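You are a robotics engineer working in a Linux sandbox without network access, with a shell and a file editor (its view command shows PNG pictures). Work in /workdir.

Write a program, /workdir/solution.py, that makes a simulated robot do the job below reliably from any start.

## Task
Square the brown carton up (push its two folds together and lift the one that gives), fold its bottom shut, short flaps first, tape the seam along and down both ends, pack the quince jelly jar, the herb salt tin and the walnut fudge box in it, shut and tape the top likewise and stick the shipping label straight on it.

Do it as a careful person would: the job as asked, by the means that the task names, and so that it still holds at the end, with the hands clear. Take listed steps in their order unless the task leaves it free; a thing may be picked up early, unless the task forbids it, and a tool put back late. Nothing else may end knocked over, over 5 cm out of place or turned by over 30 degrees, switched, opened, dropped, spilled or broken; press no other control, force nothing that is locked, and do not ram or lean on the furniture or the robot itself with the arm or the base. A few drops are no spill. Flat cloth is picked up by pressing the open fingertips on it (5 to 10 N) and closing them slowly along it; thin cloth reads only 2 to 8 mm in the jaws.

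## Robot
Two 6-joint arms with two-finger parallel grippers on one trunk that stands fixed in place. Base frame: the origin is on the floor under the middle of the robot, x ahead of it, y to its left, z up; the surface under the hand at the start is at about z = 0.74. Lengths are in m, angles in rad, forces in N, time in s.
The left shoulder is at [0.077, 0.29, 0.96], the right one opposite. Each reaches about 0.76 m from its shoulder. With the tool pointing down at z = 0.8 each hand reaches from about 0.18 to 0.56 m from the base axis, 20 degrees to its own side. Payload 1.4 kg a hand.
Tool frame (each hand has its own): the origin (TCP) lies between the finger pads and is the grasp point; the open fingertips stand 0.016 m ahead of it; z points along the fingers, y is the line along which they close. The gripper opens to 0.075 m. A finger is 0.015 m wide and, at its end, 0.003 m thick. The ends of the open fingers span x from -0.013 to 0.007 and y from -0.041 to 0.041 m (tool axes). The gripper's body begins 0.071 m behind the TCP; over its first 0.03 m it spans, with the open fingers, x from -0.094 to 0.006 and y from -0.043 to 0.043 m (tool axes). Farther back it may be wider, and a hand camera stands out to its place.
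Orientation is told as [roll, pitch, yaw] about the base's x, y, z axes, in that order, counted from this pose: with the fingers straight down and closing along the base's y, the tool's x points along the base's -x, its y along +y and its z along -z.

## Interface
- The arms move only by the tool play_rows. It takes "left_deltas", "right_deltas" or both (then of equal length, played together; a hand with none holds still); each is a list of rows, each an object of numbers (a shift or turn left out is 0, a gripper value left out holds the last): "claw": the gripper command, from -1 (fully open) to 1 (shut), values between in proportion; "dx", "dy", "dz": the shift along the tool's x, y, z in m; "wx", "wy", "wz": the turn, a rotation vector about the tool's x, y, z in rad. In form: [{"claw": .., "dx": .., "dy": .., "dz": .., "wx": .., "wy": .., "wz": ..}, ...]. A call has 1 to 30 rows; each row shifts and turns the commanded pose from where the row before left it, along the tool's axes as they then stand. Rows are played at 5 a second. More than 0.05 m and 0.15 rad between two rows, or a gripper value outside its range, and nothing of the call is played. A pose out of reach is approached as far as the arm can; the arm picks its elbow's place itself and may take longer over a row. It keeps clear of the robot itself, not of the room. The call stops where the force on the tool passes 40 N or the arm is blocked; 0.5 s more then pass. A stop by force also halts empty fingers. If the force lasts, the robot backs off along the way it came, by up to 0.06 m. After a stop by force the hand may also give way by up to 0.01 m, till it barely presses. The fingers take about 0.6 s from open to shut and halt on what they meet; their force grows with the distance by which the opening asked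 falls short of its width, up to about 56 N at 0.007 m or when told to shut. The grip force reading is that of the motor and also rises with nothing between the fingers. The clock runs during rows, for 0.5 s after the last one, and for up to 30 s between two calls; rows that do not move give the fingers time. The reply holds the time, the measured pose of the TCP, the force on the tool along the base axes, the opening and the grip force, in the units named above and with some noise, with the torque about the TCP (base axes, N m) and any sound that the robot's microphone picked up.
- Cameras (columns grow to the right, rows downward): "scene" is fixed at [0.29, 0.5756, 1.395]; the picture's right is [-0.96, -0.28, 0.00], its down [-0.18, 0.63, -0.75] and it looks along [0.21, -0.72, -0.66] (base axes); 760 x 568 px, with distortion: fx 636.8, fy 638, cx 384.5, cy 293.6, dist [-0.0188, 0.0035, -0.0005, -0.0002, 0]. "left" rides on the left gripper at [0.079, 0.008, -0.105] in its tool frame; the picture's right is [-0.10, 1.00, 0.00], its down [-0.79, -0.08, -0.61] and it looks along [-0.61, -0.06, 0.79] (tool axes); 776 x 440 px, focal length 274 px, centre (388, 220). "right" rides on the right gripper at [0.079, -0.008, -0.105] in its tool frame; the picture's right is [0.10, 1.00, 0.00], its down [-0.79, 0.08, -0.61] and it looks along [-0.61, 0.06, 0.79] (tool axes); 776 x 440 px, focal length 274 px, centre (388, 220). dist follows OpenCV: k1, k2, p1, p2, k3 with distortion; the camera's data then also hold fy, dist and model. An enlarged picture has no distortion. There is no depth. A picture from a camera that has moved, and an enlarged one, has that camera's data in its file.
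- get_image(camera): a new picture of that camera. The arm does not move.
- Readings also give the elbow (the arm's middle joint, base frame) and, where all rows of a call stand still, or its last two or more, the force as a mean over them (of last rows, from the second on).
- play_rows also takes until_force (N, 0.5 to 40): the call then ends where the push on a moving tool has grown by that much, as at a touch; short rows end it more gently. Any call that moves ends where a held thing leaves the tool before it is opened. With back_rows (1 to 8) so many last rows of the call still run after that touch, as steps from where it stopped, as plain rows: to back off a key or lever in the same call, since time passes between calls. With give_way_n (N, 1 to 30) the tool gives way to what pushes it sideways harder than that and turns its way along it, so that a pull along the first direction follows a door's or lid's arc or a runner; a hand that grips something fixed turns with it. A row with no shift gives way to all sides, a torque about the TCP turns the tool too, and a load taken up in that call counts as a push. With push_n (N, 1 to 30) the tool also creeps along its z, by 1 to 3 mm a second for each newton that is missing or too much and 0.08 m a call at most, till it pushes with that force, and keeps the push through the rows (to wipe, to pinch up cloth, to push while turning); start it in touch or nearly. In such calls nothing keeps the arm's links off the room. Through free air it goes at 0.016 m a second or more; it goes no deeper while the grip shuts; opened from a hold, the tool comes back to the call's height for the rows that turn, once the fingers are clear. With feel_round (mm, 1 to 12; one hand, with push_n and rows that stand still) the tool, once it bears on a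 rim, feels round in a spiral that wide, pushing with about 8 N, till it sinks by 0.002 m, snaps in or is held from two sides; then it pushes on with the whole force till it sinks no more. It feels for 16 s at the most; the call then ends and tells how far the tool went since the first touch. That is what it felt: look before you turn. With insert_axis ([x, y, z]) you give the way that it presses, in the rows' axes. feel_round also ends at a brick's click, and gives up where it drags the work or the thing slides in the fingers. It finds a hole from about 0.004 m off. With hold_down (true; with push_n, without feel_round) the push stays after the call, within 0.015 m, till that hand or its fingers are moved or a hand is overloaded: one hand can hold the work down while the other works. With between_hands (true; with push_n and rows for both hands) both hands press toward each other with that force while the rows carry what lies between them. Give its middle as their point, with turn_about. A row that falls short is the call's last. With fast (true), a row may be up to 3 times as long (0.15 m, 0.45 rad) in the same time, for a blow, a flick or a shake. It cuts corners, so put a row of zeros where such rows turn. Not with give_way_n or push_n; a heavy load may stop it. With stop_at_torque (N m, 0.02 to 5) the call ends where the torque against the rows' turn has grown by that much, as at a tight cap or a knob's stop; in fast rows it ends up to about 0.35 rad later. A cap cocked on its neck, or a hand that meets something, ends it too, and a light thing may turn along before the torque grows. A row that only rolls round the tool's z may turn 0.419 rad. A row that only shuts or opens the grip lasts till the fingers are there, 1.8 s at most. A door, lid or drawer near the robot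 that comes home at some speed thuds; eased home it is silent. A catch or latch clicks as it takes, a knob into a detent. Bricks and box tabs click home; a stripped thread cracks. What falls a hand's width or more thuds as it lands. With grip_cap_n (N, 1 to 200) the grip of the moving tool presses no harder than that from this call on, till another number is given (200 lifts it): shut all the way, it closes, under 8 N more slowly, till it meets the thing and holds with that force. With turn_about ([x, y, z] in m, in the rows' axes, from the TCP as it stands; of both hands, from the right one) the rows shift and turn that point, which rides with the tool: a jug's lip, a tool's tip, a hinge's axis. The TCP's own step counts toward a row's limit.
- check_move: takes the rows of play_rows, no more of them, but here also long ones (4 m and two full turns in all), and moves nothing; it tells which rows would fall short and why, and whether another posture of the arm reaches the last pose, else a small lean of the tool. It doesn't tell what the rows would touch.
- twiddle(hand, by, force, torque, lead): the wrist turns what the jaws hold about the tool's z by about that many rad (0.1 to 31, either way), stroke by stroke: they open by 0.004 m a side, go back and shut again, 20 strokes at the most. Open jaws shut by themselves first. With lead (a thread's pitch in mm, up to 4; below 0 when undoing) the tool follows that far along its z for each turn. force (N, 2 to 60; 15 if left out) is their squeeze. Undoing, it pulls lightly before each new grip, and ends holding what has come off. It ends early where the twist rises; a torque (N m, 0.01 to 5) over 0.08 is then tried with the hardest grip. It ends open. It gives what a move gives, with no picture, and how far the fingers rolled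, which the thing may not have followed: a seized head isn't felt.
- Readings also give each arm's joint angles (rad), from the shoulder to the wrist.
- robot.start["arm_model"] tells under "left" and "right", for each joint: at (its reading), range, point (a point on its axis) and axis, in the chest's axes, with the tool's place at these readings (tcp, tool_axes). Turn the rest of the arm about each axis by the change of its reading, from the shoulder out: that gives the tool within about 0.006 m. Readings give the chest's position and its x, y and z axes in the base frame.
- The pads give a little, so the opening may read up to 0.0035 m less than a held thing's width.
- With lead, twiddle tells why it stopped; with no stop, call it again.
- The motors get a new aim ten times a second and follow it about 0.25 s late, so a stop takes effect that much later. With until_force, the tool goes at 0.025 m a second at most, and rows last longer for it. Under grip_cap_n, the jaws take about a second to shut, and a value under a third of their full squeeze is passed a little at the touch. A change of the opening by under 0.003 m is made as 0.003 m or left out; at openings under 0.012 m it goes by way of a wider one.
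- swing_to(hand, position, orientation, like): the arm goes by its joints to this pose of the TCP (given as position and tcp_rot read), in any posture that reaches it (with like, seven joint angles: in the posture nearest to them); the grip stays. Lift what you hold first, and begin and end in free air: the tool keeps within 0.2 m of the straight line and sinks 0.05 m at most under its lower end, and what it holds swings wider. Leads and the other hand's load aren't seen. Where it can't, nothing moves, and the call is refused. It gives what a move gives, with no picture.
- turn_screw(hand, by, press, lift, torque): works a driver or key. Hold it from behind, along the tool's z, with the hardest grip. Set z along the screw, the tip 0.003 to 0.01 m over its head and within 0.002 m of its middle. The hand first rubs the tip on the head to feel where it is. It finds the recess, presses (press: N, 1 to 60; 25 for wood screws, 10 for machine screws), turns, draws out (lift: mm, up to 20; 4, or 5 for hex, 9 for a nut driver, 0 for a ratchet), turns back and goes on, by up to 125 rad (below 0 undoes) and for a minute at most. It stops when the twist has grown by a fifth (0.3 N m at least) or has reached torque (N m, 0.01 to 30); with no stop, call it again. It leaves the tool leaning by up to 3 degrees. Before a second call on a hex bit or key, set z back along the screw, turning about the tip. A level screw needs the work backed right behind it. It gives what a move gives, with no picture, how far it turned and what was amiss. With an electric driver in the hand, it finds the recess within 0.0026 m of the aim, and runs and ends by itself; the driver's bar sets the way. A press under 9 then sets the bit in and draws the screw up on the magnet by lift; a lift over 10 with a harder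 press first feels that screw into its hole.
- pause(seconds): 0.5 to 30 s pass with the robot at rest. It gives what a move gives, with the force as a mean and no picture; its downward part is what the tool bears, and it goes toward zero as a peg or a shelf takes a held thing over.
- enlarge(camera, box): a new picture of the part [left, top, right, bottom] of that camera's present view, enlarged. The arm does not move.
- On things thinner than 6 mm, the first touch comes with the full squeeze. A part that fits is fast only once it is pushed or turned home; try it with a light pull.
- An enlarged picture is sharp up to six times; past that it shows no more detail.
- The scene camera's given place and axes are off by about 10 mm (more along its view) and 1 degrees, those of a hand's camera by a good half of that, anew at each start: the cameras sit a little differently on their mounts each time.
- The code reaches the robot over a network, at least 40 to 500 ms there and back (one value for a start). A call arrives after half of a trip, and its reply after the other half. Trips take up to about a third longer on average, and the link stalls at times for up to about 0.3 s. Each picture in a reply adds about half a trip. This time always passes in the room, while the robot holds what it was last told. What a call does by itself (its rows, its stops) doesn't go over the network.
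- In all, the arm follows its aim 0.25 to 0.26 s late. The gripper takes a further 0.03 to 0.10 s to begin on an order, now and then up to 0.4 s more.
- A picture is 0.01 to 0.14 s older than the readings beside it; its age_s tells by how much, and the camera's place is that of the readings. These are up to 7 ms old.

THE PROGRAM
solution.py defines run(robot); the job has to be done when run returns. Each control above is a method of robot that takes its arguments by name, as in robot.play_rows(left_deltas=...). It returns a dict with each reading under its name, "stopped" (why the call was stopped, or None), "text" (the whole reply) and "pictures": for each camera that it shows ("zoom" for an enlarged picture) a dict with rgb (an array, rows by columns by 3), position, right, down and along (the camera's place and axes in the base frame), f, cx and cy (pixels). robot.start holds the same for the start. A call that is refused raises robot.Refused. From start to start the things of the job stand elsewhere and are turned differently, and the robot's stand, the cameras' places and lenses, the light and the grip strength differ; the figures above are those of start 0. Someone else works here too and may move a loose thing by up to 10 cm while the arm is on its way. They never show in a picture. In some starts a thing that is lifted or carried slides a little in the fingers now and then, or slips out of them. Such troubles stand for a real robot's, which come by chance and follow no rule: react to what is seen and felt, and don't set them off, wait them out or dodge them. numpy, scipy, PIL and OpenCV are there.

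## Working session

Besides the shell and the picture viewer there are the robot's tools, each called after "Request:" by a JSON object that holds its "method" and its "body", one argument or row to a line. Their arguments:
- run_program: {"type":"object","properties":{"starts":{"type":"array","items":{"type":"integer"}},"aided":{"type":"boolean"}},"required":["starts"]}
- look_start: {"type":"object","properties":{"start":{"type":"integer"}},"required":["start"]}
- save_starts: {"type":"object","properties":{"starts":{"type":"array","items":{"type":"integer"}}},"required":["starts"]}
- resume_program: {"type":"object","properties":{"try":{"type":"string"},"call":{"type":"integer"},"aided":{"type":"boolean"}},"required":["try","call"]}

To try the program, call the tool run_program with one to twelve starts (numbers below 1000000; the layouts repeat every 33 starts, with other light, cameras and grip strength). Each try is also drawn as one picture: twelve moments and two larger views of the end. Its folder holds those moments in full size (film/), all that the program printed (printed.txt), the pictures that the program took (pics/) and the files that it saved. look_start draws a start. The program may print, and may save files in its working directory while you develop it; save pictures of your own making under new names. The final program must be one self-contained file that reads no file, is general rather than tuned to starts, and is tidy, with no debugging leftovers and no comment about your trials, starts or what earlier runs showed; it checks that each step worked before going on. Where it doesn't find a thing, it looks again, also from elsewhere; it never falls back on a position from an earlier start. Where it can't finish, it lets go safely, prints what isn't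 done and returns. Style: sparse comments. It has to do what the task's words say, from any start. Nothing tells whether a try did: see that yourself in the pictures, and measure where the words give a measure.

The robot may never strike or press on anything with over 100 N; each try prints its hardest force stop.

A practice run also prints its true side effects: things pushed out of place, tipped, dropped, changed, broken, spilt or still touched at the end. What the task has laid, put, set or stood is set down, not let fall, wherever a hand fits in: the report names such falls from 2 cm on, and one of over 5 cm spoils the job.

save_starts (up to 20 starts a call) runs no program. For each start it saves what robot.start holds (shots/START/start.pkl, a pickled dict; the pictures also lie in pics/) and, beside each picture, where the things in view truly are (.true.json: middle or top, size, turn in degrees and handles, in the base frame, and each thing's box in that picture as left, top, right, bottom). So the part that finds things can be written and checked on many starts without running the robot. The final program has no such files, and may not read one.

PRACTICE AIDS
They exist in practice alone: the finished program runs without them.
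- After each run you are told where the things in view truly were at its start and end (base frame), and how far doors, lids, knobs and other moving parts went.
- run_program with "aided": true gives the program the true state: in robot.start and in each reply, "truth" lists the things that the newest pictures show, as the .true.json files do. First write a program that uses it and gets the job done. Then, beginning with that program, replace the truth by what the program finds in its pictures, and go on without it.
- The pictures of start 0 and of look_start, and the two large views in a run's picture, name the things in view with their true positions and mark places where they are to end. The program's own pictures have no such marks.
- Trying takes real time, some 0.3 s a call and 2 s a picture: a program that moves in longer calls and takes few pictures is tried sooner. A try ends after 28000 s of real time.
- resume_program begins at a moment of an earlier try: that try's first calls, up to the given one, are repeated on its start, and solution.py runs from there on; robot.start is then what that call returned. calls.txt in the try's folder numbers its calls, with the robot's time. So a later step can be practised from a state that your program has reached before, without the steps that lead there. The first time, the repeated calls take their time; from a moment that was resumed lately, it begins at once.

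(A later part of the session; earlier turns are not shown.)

```bash
cd /workdir && cat tmp/ends.py | head -40 && python tmp/ends.py 122 288:.43,-.253,131 289:.431,-.255,133 290:.431,-.253,131 291:.433,-.25,134 292:.433,-.252,133 293:.434,-.253,133; grep -n "def map_table" -A30 src/g_seeing.py; grep -n "def stage_gun" -B45 -A32 src/k_tape.py
```

```text
"""crops of both end walls and the lid from a run's last pictures: ends.py run start:x,y,yaw ..."""
import sys,glob,json,numpy as np,cv2
run=sys.argv[1]; tiles=[]
for a in sys.argv[2:]:
    s,rest=a.split(':'); x,y,yaw=map(float,rest.split(',')); t=np.radians(yaw)
    u=np.array([np.cos(t),np.sin(t),0]); v=np.array([np.sin(t),-np.cos(t),0])
    c=np.array([x,y,.795])+v*.0745
    fs=sorted(glob.glob(f'runs/{run}_start{s}/pics/*.json')); n=int(fs[-1].split('/')[-1][:3])
    fs=[f for f in fs if int(f.split('/')[-1][:3])>n-85]
    row=[]
    for p,nrm in ((c+u*.107,u),(c-u*.107,-u),(c+[0,0,.055],np.array([0,0,1.]))):
        best=(0,None)
        for f in (fs if nrm[2]<.5 else [f for f in fs if int(f.split('/')[-1][:3])>n-30]):
            j=json.load(open(f)); e=np.array(j['position']); d=p-e; z=d@j['along']
            if z<.1: continue
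            im=cv2.imread(f[:-4]+'png'); h,w=im.shape[:2]
            px=j['cx']+j['f']*(d@j['right'])/z; py=j['cy']+j['f']*(d@j['down'])/z
            r=j['f']*(.085 if nrm[2]<.5 else .14)/z
            if not(r*.5<px<w-r*.5 and r*.5<py<h-r*.5): continue
            k=-(d@nrm)/np.linalg.norm(d)
            q=k*k*min(j['f']/z,1200)*(im[int(py)-5:int(py)+5,int(px)-5:int(px)+5].mean()>45)
            if k>0 and q>best[0]: best=(q,(im,px,py,r,f))
        tile=np.zeros((250,250,3),np.uint8)
        if best[1]:
            im,px,py,r,f=best[1]; k=125/r
            tile=cv2.warpAffine(im,np.array([[k,0,125-k*px],[0,k,125-k*py]]),(250,250),flags=cv2.INTER_CUBIC)
            cv2.putText(tile,s+' '+f.split('/')[-1][:-5],(2,12),0,.42,(0,255,255),1)
        row.append(tile)
    tiles.append(np.hstack(row))
if len(tiles)%2: tiles.append(0*tiles[0])
cv2.imwrite('tmp/m.png',np.vstack([np.hstack(tiles[i:i+2]) for i in range(0,len(tiles),2)]))
151:def map_table(views, things, middle):
152-    """A frame on the table's right front corner (x to the back), its width, and boxes round unknown things on it."""
153-    cells, light = plan_view(views, things)
154-    along, deep = np.meshgrid(np.arange(-100, 101) / 100, np.arange(-35, 36) / 100)
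155-
156-    def turned(yaw):
157-        P = apply(planar(*middle, yaw), np.stack([deep, along, 0 * deep], -1))
158-        return map_coordinates(light, (P - cells[0, 0])[..., 1::-1].transpose(2, 0, 1) * 100, order=1, cval=np.nan)
159-
160-    def edge(F):
161-        step = np.nansum(np.clip(F[:-2] - F[2:], -0.25, 0.25), 1)
162-        return step.max(), step.argmax() + 1
163-
164-    yaw = max(rad(np.arange(-60, 60, 1.0)), key=lambda yaw: edge(turned(yaw)[:30, 50:150])[0])
165-    F = turned(yaw)
166-    front = edge(F[:30, 50:150])[1]
167-    right, left = (1 - edge(side[:70])[1] / 100 for side in (F[front:].T, F[front:].T[::-1]))
168-    table, others = planar(*middle, yaw) @ shift([deep[front, 0], -right, 0]), {}
169-    P = apply(inv(table), cells)
170-    on = ((P[..., :2] > 0.03) & (P[..., :2] < [0.65, right + left - 0.03])).all(-1) & (cells[..., 0] > 0.2)
171-    odd = cv2.morphologyEx(np.uint8(on & ((light > 0.6) | (light < -0.45))), cv2.MORPH_OPEN, np.ones((5, 5)))
172-    count, patches = cv2.connectedComponents(odd)
173-    for k in range(1, count):
174-        lo, hi = P[patches == k].min(0), P[patches == k].max(0)
175-        leaflet = lo[0] > 0.35 and hi[1] - lo[1] > 0.25  # it leans back
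176-        others[k] = box(table @ pose(ry(0.44 * leaflet), lo), [0, 0, 0], hi - lo + EZ * (hi - lo).max() / 2)
177-    return table, right + left, others
7-    (-120.5, -14, 84, 1.5, .5, 3), (-118.5, 6, 84, 1.5, .3, 3), (-110, 9, 83, 1.5, -.5, 2), (-110, 8.4, 82, 2.7, -5, 3),
8-    (-110, 9, 82, 1, -.5, 3), (-97, 13, 80, 1, 0, 3), (-97, 12, 80, .5, -6, 3), (-70, 12, 74, .5, -6, 4)])
9-NEAR_HALF = np.array([
10-    FAR_HALF[-1], (0, 12, 56, .5, -6, 7), (50, 12, 48, .5, -6, 5), (98, 12, 43, .5, -6, 5), (100, 12, 42, .5, -2, 2),
11-    (110, 8.4, 42, 0, -1.5, 2), (110, 8.4, 42, -1.8, -5, 3), (111, 9, 41, 0, -1, 3), (121.5, 3, 39, 0, -.3, 2),
12-    (120.5, -13, 35, -1, -.3, 3), (120.5, -13, 35, -5.5, -.6, 4), (120.5, -23, 31, -5.5, -.8, 3),
13-    (120.5, -33, 30, -5.5, -.8, 3), (120.5, -43, 30, -5.5, -.8, 3)])
14-CUTS = np.array([NEAR_HALF[-1], *((120.5, -46, rise, -4.5, -.3, 3) for rise in range(38, 69, 6))])
15-BACKHAND = pose(ry(-rad(20)) @ axes(-EZ, EX), [-.045, -.017, .008]) @ shift(-TIP)
16-FOREHANDS = np.array([pose(ry(-rad(lean)) @ axes(-EZ, -EX), [x, -.017, up]) @ shift(-TIP) for lean, x, up in
17-                      [(0, -.06, .021), (-3, -.06, .021), *((lean, -.06, .012) for lean in range(10, 36, 6))]])
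18-FOREHAND_COSTS = 0.4 * (np.arange(len(FOREHANDS)) < 2)
19-
20-
21-def gun_at(along, up, rise):
22-    """The gun's frame in the lid's."""
23-    R = ry(-rad(rise)) @ np.array([[-1.0, 0, 0], [0, 0, 1], [0, 1, 0]])
24-    return pose(R, np.array([along, 0, up]) / 1000) @ shift(-ROLLER)
25-
26-
27-def backhand_merit(rig, G):
28-    return rig['right'].best_of(BACKHAND[None], over(rig, 'gun', G), hand_points(.055), room=0.02)[1]
29-
30-
31-def reach_gun(rig):
32-    """Where the tape gun cannot be gripped as it lies, a fingertip swings its handle round toward the arm."""
33-    arm, hub = rig['right'], shift([.037, .0075, 0])
34-    for _ in range(6):
35-        G = rig.places['gun']
36-        askew = wrap(heading(G[:3, 3] - base_of('right')) - heading(G[:3, 0]))
37-        if askew < 1 and arm.best_of(FOREHANDS, over(rig, 'gun', G), hand_points(.055))[1] > 0.2:
38-            return G
39-        guns = G @ hub @ pose(rz(np.sign(askew) * rad([-12, 0, 18, 36]))) @ inv(hub)
40-        tips = guns @ shift([-.075, np.sign(askew) * .012 - .017, .026])
41-        stages = [(T, rig.solids(gun=solids_of('gun', gun))) for T, gun in zip(tips[1:], guns[1:])]
42-        stages += [(raised(tips[0], up), rig.solids()) for up in (0, .05)]
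43-        path = tips @ arm.choose('swing the tape gun round', stages, lambda R: 0.4 * np.arccos(-R[:, 2, 2]))
44-        rig.travel(right=raised(path[0], 0.05), jaws={'right': 0})
45-        rig.move(right=path, step=0.012)
46-        rig.note('gun', guns[-1])
47-        rig.move(right=[between(path[-1], path[-2], 0.5), raised(path[-2], 0.06)], step=0.02)
48-        rig.see('gun', 'right', closely=True)
49-    raise Failed('the tape gun lies out of reach')
50-
51-
52:def stage_gun(rig):
53-    """Lays the tape gun aside, turned so that the right hand can take it as it has to for taping."""
54-    G, points = reach_gun(rig), points_of('gun')
55-    x, y, yaw = grid(np.arange(.24, .53, .02), np.arange(-.74, -.5, .02), rad(np.arange(0, 61, 10)))
56-    spots = pose(rz(yaw), np.c_[x, y, 0 * x + TABLE])
57-    P = apply(spots, points[::2])
58-    busy = rings(SPOT[False], .2, [TABLE])
59-    if rig.carton.angle == FLAT:
60-        busy = np.vstack([busy, apply(flat_goal(rig), [[.3, -.1, 0], [.3, 0, 0], [.26, .12, 0]])])
61-    away = np.linalg.norm(P[:, :, None, :2] - busy[:, :2], axis=3).min((1, 2))
62-    deep = apply(inv(rig.table), P)[..., 0].max(1)  # the back of the table may hold things that do not show
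63-    cost = 8 * np.maximum(0, 0.1 - away) + 3 * np.maximum(0, deep - 0.45) + np.hypot(x - .37, y + .66)
64-    cost += 99 * ((rig.on_table(apply(spots, [.03, 0, 0])) < 0.05) | (rig.room(P, ['gun']).min(1) < 0.02))
65-    best = (-9, None, None)
66-    for k in np.argsort(cost)[:150]:
67-        if 1 - cost[k] > best[0] and (merit := backhand_merit(rig, spots[k])) > 0.3:
68-            stages = over(rig, 'gun', spots[k]) + over(rig, 'gun', G)
69-            j, other = rig['right'].best_of(FOREHANDS, stages, hand_points(.055), FOREHAND_COSTS)
70-            best = max(best, (min(merit, other) - cost[k], spots[k], j), key=lambda plan: plan[0])
71-    need(best[0] > -1, 'there is no room for the tape gun')
72-    pick_up(rig, 'right', 'gun', FOREHANDS, 0.1 * np.abs(np.arange(len(FOREHANDS)) - best[2]))
73-    if rig.home is None:
74-        rig.home = rig.places['gun']
75-    put_down(rig, 'right', best[1])
76-    rig.movable.discard('gun')
77-
78-
79-def clear_home(rig):
80-    """Where the carton stands in the tape gun's own place, a fingertip pushes it off."""
81-    c, P = rig.carton, apply(rig.home, points_of('gun'))
82-    wall = c.lid() @ pose(rz(np.pi), [.01, SHORT / 2 + CARD, -.06])
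83-    onward, before = wall[:3, 1], wall @ shift(-EY * 0.02)
84-    ways = np.arange(0, 0.101, 0.01)[:, None] * onward
```

View /workdir/tmp/m.png

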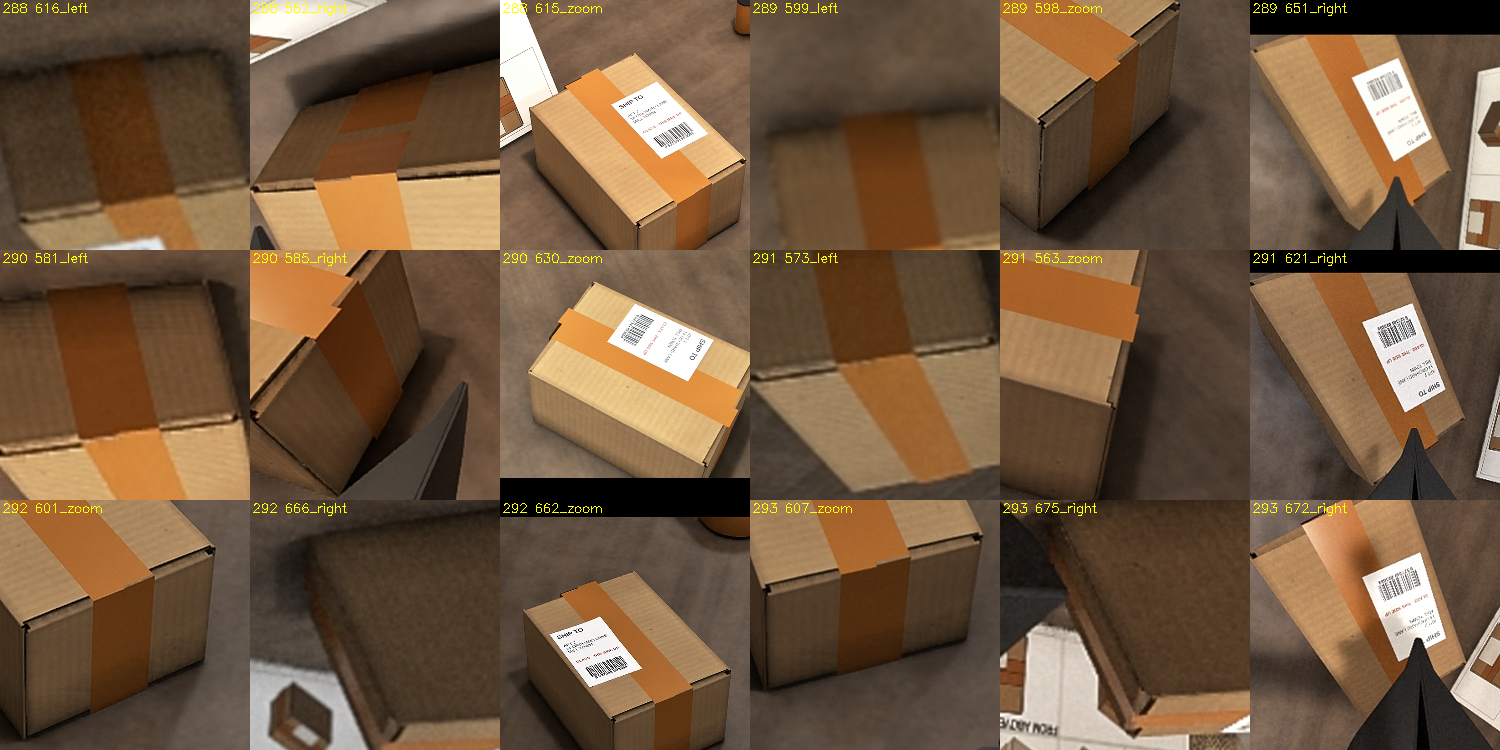

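```bash
cd /workdir && cmp solution.py tmp/built_122.py && echo same && python tmp/ends.py 122 294:.431,-.255,132 295:.433,-.251,133 296:.432,-.253,132 297:.431,-.255,133 299:.436,-.254,131; ls runs | tail -5; wc -l solution.py src/*.py
```

```text
same
122_start295
122_start296
122_start297
122_start298
122_start299
  2874 solution.py
   163 src/a_geom.py
   301 src/b_arm.py
   309 src/c_rig.py
   105 src/d_things.py
   175 src/e_camera.py
   151 src/f_survey.py
   177 src/g_seeing.py
   472 src/h_carton.py
   164 src/i_shut.py
   204 src/j_pack.py
   247 src/k_tape.py
   109 src/l_label.py
   307 src/m_job.py
  5758 total
```

```bash
cd /workdir && cat runs/122_start298/printed.txt; ls runs/122_start298 runs/122_start298/pics | head -60; cat runs/122_start298/calls.txt | tail -30; cat tmp/lab_solution.py
```

```text
Starting afresh, since there is no room for the tape gun.
Starting afresh, since there is no room for the tape gun.
Starting afresh, since there is no room for the tape gun.
Starting afresh, since there is no room for the tape gun.
Starting afresh, since there is no room for the tape gun.
Stopped, since there is no room for the tape gun. Not done: lay the tape gun ready, square the carton up, fold the bottom shut, tape the bottom, turn the carton over, pack the goods, fold the top shut, tape the top, stick the label on, put the tape gun back.
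runs/122_start298:
calls.txt
film
film.png
pics
printed.txt
solution.py

runs/122_start298/pics:
000_left.json
000_left.png
000_right.json
000_right.png
000_scene.json
000_scene.png
001_zoom.json
001_zoom.png
005_left.json
005_left.png
007_left.json
007_left.png
010_left.json
010_left.png
012_left.json
012_left.png
015_left.json
015_left.png
017_left.json
017_left.png
020_left.json
020_left.png
022_left.json
022_left.png
025_left.json
025_left.png
027_left.json
027_left.png
031_right.json
031_right.png
034_right.json
034_right.png
036_right.json
036_right.png
039_right.json
039_right.png
042_right.json
042_right.png
045_right.json
045_right.png
047_right.json
047_right.png
050_right.json
050_right.png
052_right.json
052_right.png
055_right.json
055_right.png
057_zoom.json
057_zoom.png
069_zoom.json
95 199.1 s play_rows
96 200.7 s play_rows
97 201.0 s enlarge
98 201.5 s get_image
99 202.0 s get_image
100 205.3 s play_rows
101 205.6 s get_image
102 208.4 s play_rows
103 210.9 s play_rows
104 212.5 s play_rows
105 214.5 s play_rows
106 216.1 s play_rows
107 217.7 s play_rows
108 219.3 s play_rows
109 221.3 s play_rows
110 222.9 s play_rows
111 223.2 s enlarge
112 223.8 s get_image
113 224.3 s get_image
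114 227.7 s play_rows
115 228.0 s get_image
116 230.8 s play_rows
117 233.3 s play_rows
118 234.9 s play_rows
119 236.8 s play_rows
120 238.4 s play_rows
121 240.0 s play_rows
122 241.6 s play_rows
123 243.7 s play_rows
124 245.3 s play_rows
import sys; sys.path.insert(0,'/workdir/dev')
from lab import *
def run(robot): start(robot,range(11))
```

View /workdir/tmp/m.png

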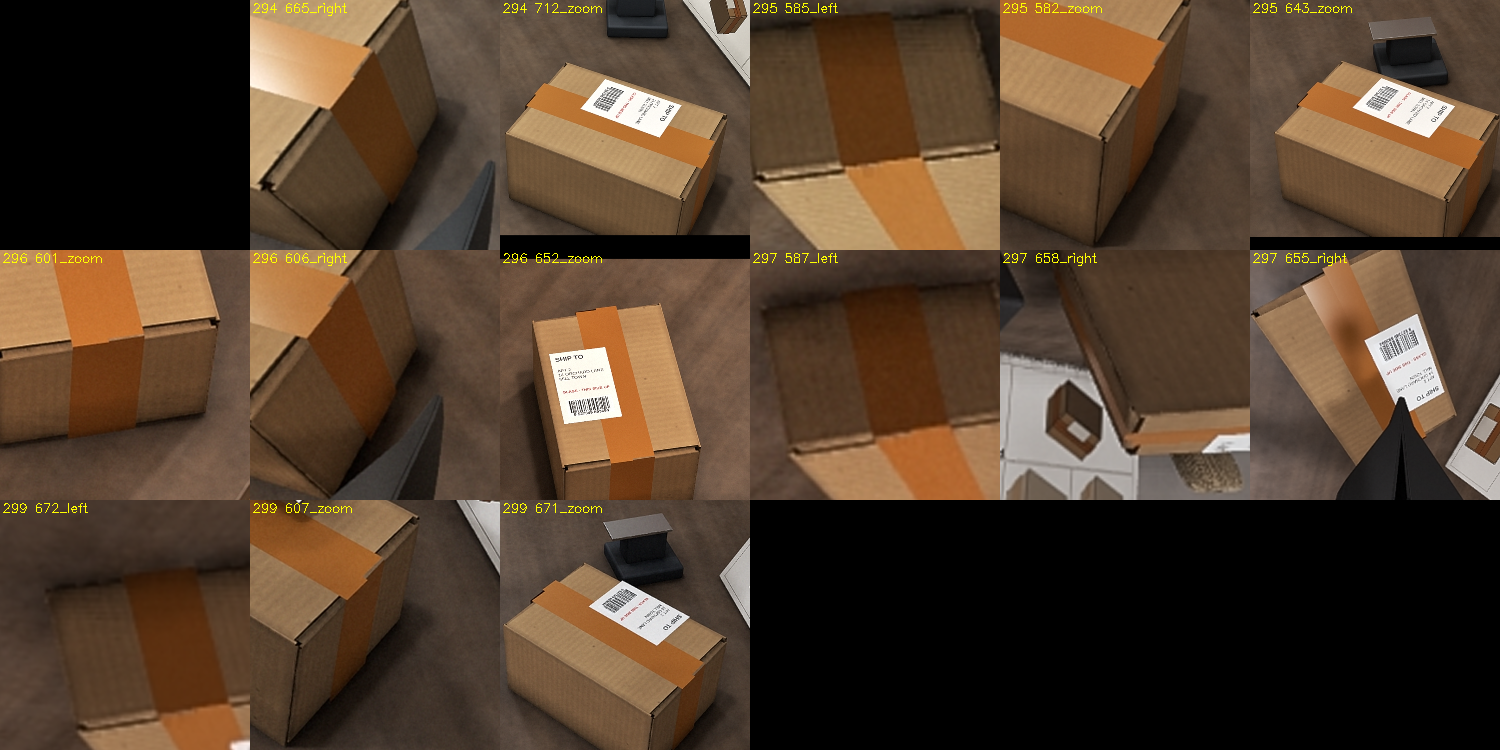

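```bash
cd /workdir && cat src/k_tape.py src/g_seeing.py
```

```text
# ---------------------------------------------------------------- taping

# The roller's way: mm along the seam, mm over the lid, the handle's rise in degrees, N along, N up, and rows.
FAR_HALF = np.array([
    (-150, -48, 82, 0, 0, 0), (-135, -48, 84, 0, 0, 3), (-120.5, -48, 84, 1.5, 0, 4), (-120.5, -48, 84, 5.5, .5, 5),
    (-120.5, -35, 84, 5.5, .8, 3), (-120.5, -24, 84, 5.5, .7, 3), (-120.5, -14, 84, 5.5, .5, 3),
    (-120.5, -14, 84, 1.5, .5, 3), (-118.5, 6, 84, 1.5, .3, 3), (-110, 9, 83, 1.5, -.5, 2), (-110, 8.4, 82, 2.7, -5, 3),
    (-110, 9, 82, 1, -.5, 3), (-97, 13, 80, 1, 0, 3), (-97, 12, 80, .5, -6, 3), (-70, 12, 74, .5, -6, 4)])
NEAR_HALF = np.array([
    FAR_HALF[-1], (0, 12, 56, .5, -6, 7), (50, 12, 48, .5, -6, 5), (98, 12, 43, .5, -6, 5), (100, 12, 42, .5, -2, 2),
    (110, 8.4, 42, 0, -1.5, 2), (110, 8.4, 42, -1.8, -5, 3), (111, 9, 41, 0, -1, 3), (121.5, 3, 39, 0, -.3, 2),
    (120.5, -13, 35, -1, -.3, 3), (120.5, -13, 35, -5.5, -.6, 4), (120.5, -23, 31, -5.5, -.8, 3),
    (120.5, -33, 30, -5.5, -.8, 3), (120.5, -43, 30, -5.5, -.8, 3)])
CUTS = np.array([NEAR_HALF[-1], *((120.5, -46, rise, -4.5, -.3, 3) for rise in range(38, 69, 6))])
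BACKHAND = pose(ry(-rad(20)) @ axes(-EZ, EX), [-.045, -.017, .008]) @ shift(-TIP)
FOREHANDS = np.array([pose(ry(-rad(lean)) @ axes(-EZ, -EX), [x, -.017, up]) @ shift(-TIP) for lean, x, up in
                      [(0, -.06, .021), (-3, -.06, .021), *((lean, -.06, .012) for lean in range(10, 36, 6))]])
FOREHAND_COSTS = 0.4 * (np.arange(len(FOREHANDS)) < 2)


def gun_at(along, up, rise):
    """The gun's frame in the lid's."""
    R = ry(-rad(rise)) @ np.array([[-1.0, 0, 0], [0, 0, 1], [0, 1, 0]])
    return pose(R, np.array([along, 0, up]) / 1000) @ shift(-ROLLER)


def backhand_merit(rig, G):
    return rig['right'].best_of(BACKHAND[None], over(rig, 'gun', G), hand_points(.055), room=0.02)[1]


def reach_gun(rig):
    """Where the tape gun cannot be gripped as it lies, a fingertip swings its handle round toward the arm."""
    arm, hub = rig['right'], shift([.037, .0075, 0])
    for _ in range(6):
        G = rig.places['gun']
        askew = wrap(heading(G[:3, 3] - base_of('right')) - heading(G[:3, 0]))
        if askew < 1 and arm.best_of(FOREHANDS, over(rig, 'gun', G), hand_points(.055))[1] > 0.2:
            return G
        guns = G @ hub @ pose(rz(np.sign(askew) * rad([-12, 0, 18, 36]))) @ inv(hub)
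        tips = guns @ shift([-.075, np.sign(askew) * .012 - .017, .026])
        stages = [(T, rig.solids(gun=solids_of('gun', gun))) for T, gun in zip(tips[1:], guns[1:])]
        stages += [(raised(tips[0], up), rig.solids()) for up in (0, .05)]
        path = tips @ arm.choose('swing the tape gun round', stages, lambda R: 0.4 * np.arccos(-R[:, 2, 2]))
        rig.travel(right=raised(path[0], 0.05), jaws={'right': 0})
        rig.move(right=path, step=0.012)
        rig.note('gun', guns[-1])
        rig.move(right=[between(path[-1], path[-2], 0.5), raised(path[-2], 0.06)], step=0.02)
        rig.see('gun', 'right', closely=True)
    raise Failed('the tape gun lies out of reach')


def stage_gun(rig):
    """Lays the tape gun aside, turned so that the right hand can take it as it has to for taping."""
    G, points = reach_gun(rig), points_of('gun')
    x, y, yaw = grid(np.arange(.24, .53, .02), np.arange(-.74, -.5, .02), rad(np.arange(0, 61, 10)))
    spots = pose(rz(yaw), np.c_[x, y, 0 * x + TABLE])
    P = apply(spots, points[::2])
    busy = rings(SPOT[False], .2, [TABLE])
    if rig.carton.angle == FLAT:
        busy = np.vstack([busy, apply(flat_goal(rig), [[.3, -.1, 0], [.3, 0, 0], [.26, .12, 0]])])
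    away = np.linalg.norm(P[:, :, None, :2] - busy[:, :2], axis=3).min((1, 2))
    deep = apply(inv(rig.table), P)[..., 0].max(1)  # the back of the table may hold things that do not show
    cost = 8 * np.maximum(0, 0.1 - away) + 3 * np.maximum(0, deep - 0.45) + np.hypot(x - .37, y + .66)
    cost += 99 * ((rig.on_table(apply(spots, [.03, 0, 0])) < 0.05) | (rig.room(P, ['gun']).min(1) < 0.02))
    best = (-9, None, None)
    for k in np.argsort(cost)[:150]:
        if 1 - cost[k] > best[0] and (merit := backhand_merit(rig, spots[k])) > 0.3:
            stages = over(rig, 'gun', spots[k]) + over(rig, 'gun', G)
            j, other = rig['right'].best_of(FOREHANDS, stages, hand_points(.055), FOREHAND_COSTS)
            best = max(best, (min(merit, other) - cost[k], spots[k], j), key=lambda plan: plan[0])
    need(best[0] > -1, 'there is no room for the tape gun')
    pick_up(rig, 'right', 'gun', FOREHANDS, 0.1 * np.abs(np.arange(len(FOREHANDS)) - best[2]))
    if rig.home is None:
        rig.home = rig.places['gun']
    put_down(rig, 'right', best[1])
    rig.movable.discard('gun')


def clear_home(rig):
    """Where the carton stands in the tape gun's own place, a fingertip pushes it off."""
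    c, P = rig.carton, apply(rig.home, points_of('gun'))
    wall = c.lid() @ pose(rz(np.pi), [.01, SHORT / 2 + CARD, -.06])
    onward, before = wall[:3, 1], wall @ shift(-EY * 0.02)
    ways = np.arange(0, 0.101, 0.01)[:, None] * onward
    gaps = np.min([distance(solid, P - ways[:, None]) for solid in c.solids().values()], (0, 2))
    way = ways[np.argmax(np.minimum(gaps, 0.025))]
    if gaps[0] > 0.012 or not c.upright() or rig.room(c.points() + way, ['carton']).min() < 0.01:
        return
    moved = c.but(shift(way) @ c.frame)
    stages = [(before, rig.solids()), (wall, rig.solids()), (shift(way) @ wall, rig.solids(carton=moved.solids()))]
    H = rig['right'].choose('push the carton', stages, lambda R: 0.5 * np.arccos(R[:, 1, 2]))
    rig.travel(right=before @ H, jaws={'right': 0})
    rig.confirm(0.012)
    rig.expect(moved)
    rig.move(right=wall @ H, step=0.01, pushes={'right': onward * 2})
    rig.move(right=shift(way) @ wall @ H, step=0.01, pushes={'right': onward * 3})
    rig.move(right=before @ H, step=0.02, pushes={'right': 0 * EZ})
    rig.review()


def return_gun(rig):
    clear_home(rig)
    reach_gun(rig)
    stages = over(rig, 'gun', rig.home)
    merits = [rig['right'].best_of(H[None], stages, hand_points(.055))[1] for H in FOREHANDS]
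    pick_up(rig, 'right', 'gun', FOREHANDS, FOREHAND_COSTS - merits)
    put_down(rig, 'right', rig.home)


def gun_sweep(rig, lid, H, legs, margin=0.0):
    """The right arm and the gun as solids at each leg, as they stand and, with a margin, as they are told to."""
    arm, sweep, (width, _, _, weight, centre) = rig['right'], [], GRIPS['gun']
    for *place, along, up, _ in legs:
        G = lid @ gun_at(*place)
        q = arm.angles(G @ H)
        asked = leaning('right', q - arm.offsets, lid[:3, :3] @ [along, 0, up], apply(inv(H), ROLLER))
        asked = leaning('right', asked, EZ * weight, apply(inv(H), centre))
        sweep.append({**arm_solids('right', q, width, arm.footing), **solids_of('gun', G),
                      **told(grown(arm_solids('right', asked, width), margin))})
    return sweep


def roll_on(rig, lid, H, legs):
    """Goes from the first leg to the last, and lets the arm catch up after each."""
    for start, (*place, along, up, rows) in zip(legs, legs[1:]):
        path = [lid @ gun_at(*point) @ H for point in np.linspace(start[:3], place, int(rows) + 1)[1:]]
        rig.play({'right': path}, pushes={'right': lid[:3, :3] @ [along, 0, up]})
        rig.debug_roller(lid, H, place, along, up)


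def cut_tape(rig, lid, H):
    """Tips the gun till the blade is heard to cut, and draws it off the wall."""
    for legs in zip(CUTS, CUTS[1:]):
        roll_on(rig, lid, H, legs)
        if rig.sounds[-1:] == ['snap'] and legs[1][2] > 45:
            break
    along, up, rise = legs[1][:3]
    roll_on(rig, lid, H, [legs[1], (along, up, rise, 0, 0, 3), (along + 25, up, rise, 0, 0, 4)])


def hold_aside(rig, lid, H):
    """The left hand leaves the seam and holds the carton by the far edge of its lid."""
    arm, P = rig['left'], lid @ shift([.06, -.06, 0])
    sweep = gun_sweep(rig, lid, H, NEAR_HALF[:1])
    sweep += gun_sweep(rig, lid, H, [*NEAR_HALF[[2, 5, 8, 11, 13]], CUTS[5]], 0.025)
    hold = arm.choose('hold the carton', [(P, {**rig.solids(), **solids}, -EZ * 15) for solids in sweep],
                      lambda R: 0.4 * np.arccos(-R[:, 2, 2]) + 0.3 * np.abs(R[:, 2, 1]))
    rig.press(left=0 * EZ)
    rig.move(left=raised(arm.aim, 0.025))
    arm.point = TIP
    rig.travel(left=raised(P @ hold, 0.025), jaws={'left': 0})
    rig.move(left=P @ hold, step=0.01, pushes={'left': -EZ * 3})
    rig.press(left=-EZ * 15)


def tape_cover(views, F, lengths):
    """How much of a stretch along the frame's x is seen to be redder than the card beside it; nan if out of sight."""
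    along, across = np.meshgrid(lengths, (-.055, .055, -.008, .008))
    P, rises = apply(F, np.stack([along, across, 0 * along], -1)), []
    for view in views:
        if unit(view.eye - F[:3, 3]) @ F[:3, 2] > 0.3:
            red = view.read(view.tinted((1, 0, 0), 1), P)
            red[red < 0.12] = np.nan  # grey: glare, or an arm
            rises.append(red[2:] - np.fmin(*red[:2]))
    rises = np.ma.masked_invalid(rises).max(0) if rises else None
    return np.nan if rises is None or rises.count() < 0.7 * rises.size else (rises > 0.12).mean()


def taped(rig):
    """Whether tape is seen all along the seam and down both ends."""
    lid = rig.see_carton(rig.carton).lid()
    views = rig.glance(rig.carton.points())
    for hand, way, lengths in (('right', 0, np.arange(-.1, .101, .01)), ('right', -1, np.arange(-.005, .0151, .004)),
                               ('left', 1, np.arange(-.015, .0051, .004))):
        F = lid @ pose(ry(way * np.pi / 2), [way * (LONG / 2 + CARD), 0, -.025 * abs(way)])
        for aside in (0, .5, -.5):
            if not tape_cover(views, F, lengths) >= 0.8:
                views += rig.visit(hand, F[:3, 3], aside * F[:3, 1] - F[:3, 2] - 0.7 * EZ, 0.26)
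        rig.debug_tape(views, F, lengths)
        if tape_cover(views, F, lengths) < 0.8:
            return False
    return True


def slid(H, x):
    """A hold on the tape gun, once that has shifted by x[:2] and turned by x[2] between the jaws."""
    return shift([-x[0], 0, -x[1]]) @ H @ pose(ry(x[2]))


def see_hold(rig, H, x=None):
    """How the tape gun has slid from the hold H, by the hand's camera; x is what that showed last, if it has looked.

    The picture hardly tells a turn from a shift across the handle, so the first is taken while the gun lies flat.
    """
    def gun(x):
        return T @ inv(slid(H, x)) @ shift(EY * x[3])

    arm, width = rig['right'], rig['right'].held_width
    x, spread = (np.zeros(4), (.05, .05, 1e-6, .05)) if x is None else (x, (.05, 1e-6, .6, .05))
    arm.carry()
    views, T = [rig.view('right')], arm.now()
    y = fit(views, lambda x: gun_face(gun(x)), x, np.multiply(spread, 0.2))[0]
    y, share, _ = fit(views, lambda x: gun_ring(gun(x)), y, spread, (.004, .003, .003, .002, .002))
    firm = share > 0.5 and (np.abs(y) < [.015, .012, .12, .01]).all() and abs(arm.width - width) < 0.0004
    rig.debug_hold(views[0], T, H, y, share, width)
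    note_hold(arm, 'gun', slid(H, y if firm else x))
    arm.point = apply(inv(arm.held[1]), ROLLER)
    need(firm, 'the tape gun does not sit right in the fingers')
    return y


def tape(rig):
    """Shuts the long flaps and runs one strip up the far wall, along the seam and down the near wall."""
    if backhand_merit(rig, rig.places['gun']) < 0.15:
        stage_gun(rig)
    lid = rig.carton.lid()
    lid = hold_shut(rig, gun_sweep(rig, lid, BACKHAND, FAR_HALF[[1, 6, 9, -1]])).lid()
    H = take(rig, 'right', 'gun', BACKHAND[None])
    x = see_hold(rig, H)
    lift_up(rig, 'right')
    x = see_hold(rig, H, x)
    rig.travel(right=lid @ gun_at(*FAR_HALF[0, :3]) @ slid(H, x))
    rig.settle('right')
    x = see_hold(rig, H, x)
    rig.press(left=-EZ * 17)
    rig.mark('ready%d' % rig.carton.upright())
    lay_strip(rig, lid, slid(H, x))


def lay_strip(rig, lid, H):
    rig.sounds.clear()
    roll_on(rig, lid, H, FAR_HALF[:7])
    need('rip' in rig.sounds, 'the tape does not catch on the wall')
    roll_on(rig, lid, H, FAR_HALF[6:])
    hold_aside(rig, lid, H)
    roll_on(rig, lid, H, NEAR_HALF[:-1])
    whole = 'snap' not in rig.sounds
    roll_on(rig, lid, H, NEAR_HALF[-2:])
    cut_tape(rig, lid, H)
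    rig.debug('cut')
    rig.press(left=0 * EZ)
    rig.move(left=raised(rig['left'].aim, 0.02) @ shift(-EZ * 0.02), step=0.012)
    rig.debug('lifted')
    rig.travel(left=REST['left'])
    rig.debug('left gone')
    put_down(rig, 'right', rig.places['gun'])
    need(taped(rig) and whole, 'the tape does not run all the way')
# ---------------------------------------------------------------- seeing the things

# Weights on a view's colours under which each kind of surface stands out from the table by about 1.
CARDBOARD, LIT_CARDBOARD = (1, 4.4, .6), (0, 1.5, 1.2)
PURPLE, GOLD, GREEN, RED, LIGHT = (0, -1.5, 0), (-.5, 1.5, 1), (-2.5, .3, 0), (1, -1, 0), (0, -.5, 1)
FLAT = rad(2)


def plate(T, lo, hi, z):
    return box(T, [*lo, z - 1e-4], [*hi, z])


def disc(T, radius, z):
    return cylinder(T, radius, z - 1e-4, z)


def flat_carton(x):
    panels = Carton(planar(*x), FLAT).panels()
    return [([plate(T, lo[:2], hi[:2], lo[2]) for name, T, lo, hi in panels if np.ravel(name)[0] in ('left', 'back')],
             LIT_CARDBOARD)]


def gun_face(T):
    handle = box(T, [-.152, -.027, .014], [-.023, -.007, .044])
    return [([handle, disc(T @ shift([.037, .008, 0]), .0365, .053)], RED)]


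def gun_ring(T):
    """The dark gap between the tape roll and its hub."""
    hub = T @ shift([.038, .009, 0])
    return [([disc(hub, .0363, .053)], (0, 0, 1)), ([disc(hub, .0383, .054)], (0, 0, -1))]


def appearance(name):
    """The model of a loose thing, by its x, y and yaw."""
    def model(x):
        T = planar(*x) @ LYING.get(name, np.eye(4))
        if name == 'box':
            return [(list(solids_of(name, T).values()), PURPLE)]
        if name in ('jar', 'lying jar'):
            lid, body = cylinder(T, .0228, .06, .075), cylinder(T, .026, .004, .054)
            return [([lid, body], (.3, 1, 1)), ([lid if name in LYING else disc(T, .0228, .074)], GOLD)]
        if name == 'lying tin':
            lid, body = cylinder(T, .0265, .047, .06), cylinder(T, .0255, 0, .047)
            return [([body], (-2, 0, .3)), ([lid, body], (-2, 0, 1))]
        if name == 'tin':
            return [([disc(T, .0265, .059)], (0, 0, 1.3)), ([cylinder(T, .0255, 0, .04)], GREEN)]
        if name == 'gun':
            return gun_face(T)
        return [([plate(T, -LABEL / 2, LABEL / 2, LABEL_HEIGHT)], LIGHT)]
    return model


SYMMETRY = {'box': np.pi, 'jar': 0, 'tin': 0, 'gun': 2 * np.pi, 'label': np.pi, **dict.fromkeys(LYING, 2 * np.pi)}


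def locate(views, name, guess):
    """A thing's x, y and yaw near the guess, and the share of its outline that is there; 0 if the yaw is in doubt."""
    x, share, errors = fit(views, appearance(name), guess, (.02, .02, .2 if SYMMETRY[name] else 1e-6))
    return x, share * (errors[2] < 0.1)


def find(views, name, middle, radius):
    """Like locate, all over a disc and at any yaw."""
    yaws = np.arange(0, SYMMETRY[name] + 1e-6, rad(8 if name == 'gun' else 15))
    return locate(views, name, scan(views, appearance(name), [(*middle, yaw) for yaw in yaws], radius, 0.008)[0])


def find_flat(views):
    """The flat carton's x, y and yaw; the slots between its flaps tell which way round it lies."""
    def sheet(x):
        return [([plate(planar(*x), [-.177, -.125], [.177, .125], .01)], CARDBOARD)]

    def slot_darkness(x):
        P = np.stack(np.meshgrid(np.arange(.02, .06, .002), np.arange(.065, .11, .005), [.011]), -1)[:, :, 0]
        light = np.array([view.read(view.colour[..., 2], apply(planar(*x), P * [1, end, 1])).mean(0)
                          for view in views for end in ENDS.values()])
        return np.nansum(np.median(light, 1) - light.min(1))

    x, score = scan(views[::2], sheet, [(.45, -.17, yaw) for yaw in rad(np.arange(0, 180, 8))], 0.3, 0.016)
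    need(score > 0.3, 'the flat carton is not to be seen')
    x = fit(views, sheet, x, (.03, .03, .2), (.02, .012))[0]
    ways = [np.r_[x[:2] - rz(yaw)[:2, 0] * SHORT / 2, yaw] for yaw in (x[2], x[2] - np.pi)]
    return fit(views, flat_carton, max(ways, key=slot_darkness), (.03, .03, .2))[0]


def fit_carton(views, c, radius):
    """Fits the carton's place and folds. Returns it, the share of its outline that is there, and the error left."""
    middle, flat = c.middle(), c.angle == FLAT
    loose = [(name, end) for name in CREASE for end in ENDS if not flat and c.flaps.get((name, end)) != np.pi / 2]
    stiff = flat or len(loose) < 8
    spread = [.02, .02, .15, 1e-4 if flat else .02 if stiff else .15]
    spread += [.2 if end == 'bottom' else .06 for _, end in loose]

    def shaped(x):
        return c.but(planar(*x[:3], 0) @ shift(-middle * [1, 1, 0]) @ c.frame, c.angle + x[3] * (not flat),
                     {key: c.flaps.get(key, 0) + bend for key, bend in zip(loose, x[4:])})

    def model(x):
        s = shaped(x)
        if flat:
            return flat_carton([*s.frame[:2, 3], heading(s.frame[:3, 0])])
        return [(list(s.solids().values()), CARDBOARD)]

    x = np.r_[middle[:2], np.zeros(len(spread) - 2)]
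    if radius:
        for turns, reach, step in ((np.arange(-40, 41, 8), radius, .015), (np.arange(-8, 9, 4), .04, .008)):
            x = scan(views, model, [x + turn * np.eye(len(x))[2] for turn in rad(turns)], reach, step)[0]
    x, share, errors = fit(views, model, x, spread, (.02, .012, .008, .005, .004))
    return shaped(x), share, np.linalg.norm(errors[:4] * [1, 1, .1, .07])


def foreign_area(view, c, packed):
    """How much of the open carton's floor, seen from above, is covered by something other than the packed goods."""
    P = apply(c.lid(), np.c_[tuple(grid(np.arange(-.099, .1, .003), np.arange(-.066, .067, .003), [-.09]))])
    for name in packed:
        solids = solids_of(name, planar(*find([view], name, c.middle()[:2], 0.1)[0]))
        P = P[~pierces(grown(solids, 0.008).values(), view.eye, P - view.eye)]
    colour = np.array([view.read(view.tinted(tint), P) for tint in (-EX, -EY, EZ)]).T
    return (colour - np.nanmedian(colour, 0) > [0.35, 0.5, 0.8]).any(1).sum() * 0.003 ** 2


def short_of_flap(view, C, tip):
    """How far the flat carton's upper flap begins beyond a fingertip, along the carton's y."""
    eye, tip = apply(inv(C), [view.eye, tip])
    level = eye + (tip - eye) * (eye[2] - 0.0095) / (eye[2] - tip[2])
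    offsets = np.arange(-160, 141) / 4000
    P = apply(C, level + np.stack(np.meshgrid(np.arange(-.04, -.009, .002), offsets, [0]), -1)[:, :, 0])
    light, tan = (np.ma.masked_invalid(view.read(view.tinted(tint), P)).mean(1).filled(np.nan)
                  for tint in ((0, 0, 1), (0, 3, .5)))
    line = np.minimum(np.roll(light, 8), np.roll(light, -8)) - light
    score = line + np.roll(line, 30) + np.roll(tan, 18) - np.roll(tan, 42)
    return offsets[45 + np.nan_to_num(score[45:-10], nan=-9).argmax()]


def plan_view(views, things):
    """Cells on the table's plane, and how much lighter than the table each mostly looks (nan at known things)."""
    cells = np.stack(np.meshgrid(np.arange(10, 90) / 100, np.arange(-100, 55) / 100, [TABLE]), -1)[:, :, 0]
    known = [solid for solids in things.values() for solid in solids.values()]
    away = np.min([distance(solid, cells + EZ * z) for solid in known for z in (.005, .03)], 0)
    beside = np.min([distance(solid, cells) for solid in things['carton'].values()], 0) < 0.06
    layers = []
    for camera in {view.camera for view in views}:
        light = np.array([np.where(pierces(known, view.eye, cells.reshape(-1, 3) - view.eye).reshape(away.shape),
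                                   np.nan, view.read(view.tinted((0, 1, 1), 1.5), cells, 0))
                          for view in views if view.camera == camera])
        layers += list(light - np.nanmedian(light[:, beside & (away > 0.02)]))
    return cells, np.where(away > 0.025, np.ma.median(np.ma.masked_invalid(layers), 0).filled(np.nan), np.nan)


def map_table(views, things, middle):
    """A frame on the table's right front corner (x to the back), its width, and boxes round unknown things on it."""
    cells, light = plan_view(views, things)
    along, deep = np.meshgrid(np.arange(-100, 101) / 100, np.arange(-35, 36) / 100)

    def turned(yaw):
        P = apply(planar(*middle, yaw), np.stack([deep, along, 0 * deep], -1))
        return map_coordinates(light, (P - cells[0, 0])[..., 1::-1].transpose(2, 0, 1) * 100, order=1, cval=np.nan)

    def edge(F):
        step = np.nansum(np.clip(F[:-2] - F[2:], -0.25, 0.25), 1)
        return step.max(), step.argmax() + 1

    yaw = max(rad(np.arange(-60, 60, 1.0)), key=lambda yaw: edge(turned(yaw)[:30, 50:150])[0])
    F = turned(yaw)
    front = edge(F[:30, 50:150])[1]
    right, left = (1 - edge(side[:70])[1] / 100 for side in (F[front:].T, F[front:].T[::-1]))
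    table, others = planar(*middle, yaw) @ shift([deep[front, 0], -right, 0]), {}
    P = apply(inv(table), cells)
    on = ((P[..., :2] > 0.03) & (P[..., :2] < [0.65, right + left - 0.03])).all(-1) & (cells[..., 0] > 0.2)
    odd = cv2.morphologyEx(np.uint8(on & ((light > 0.6) | (light < -0.45))), cv2.MORPH_OPEN, np.ones((5, 5)))
    count, patches = cv2.connectedComponents(odd)
    for k in range(1, count):
        lo, hi = P[patches == k].min(0), P[patches == k].max(0)
        leaflet = lo[0] > 0.35 and hi[1] - lo[1] > 0.25  # it leans back
        others[k] = box(table @ pose(ry(0.44 * leaflet), lo), [0, 0, 0], hi - lo + EZ * (hi - lo).max() / 2)
    return table, right + left, others
```

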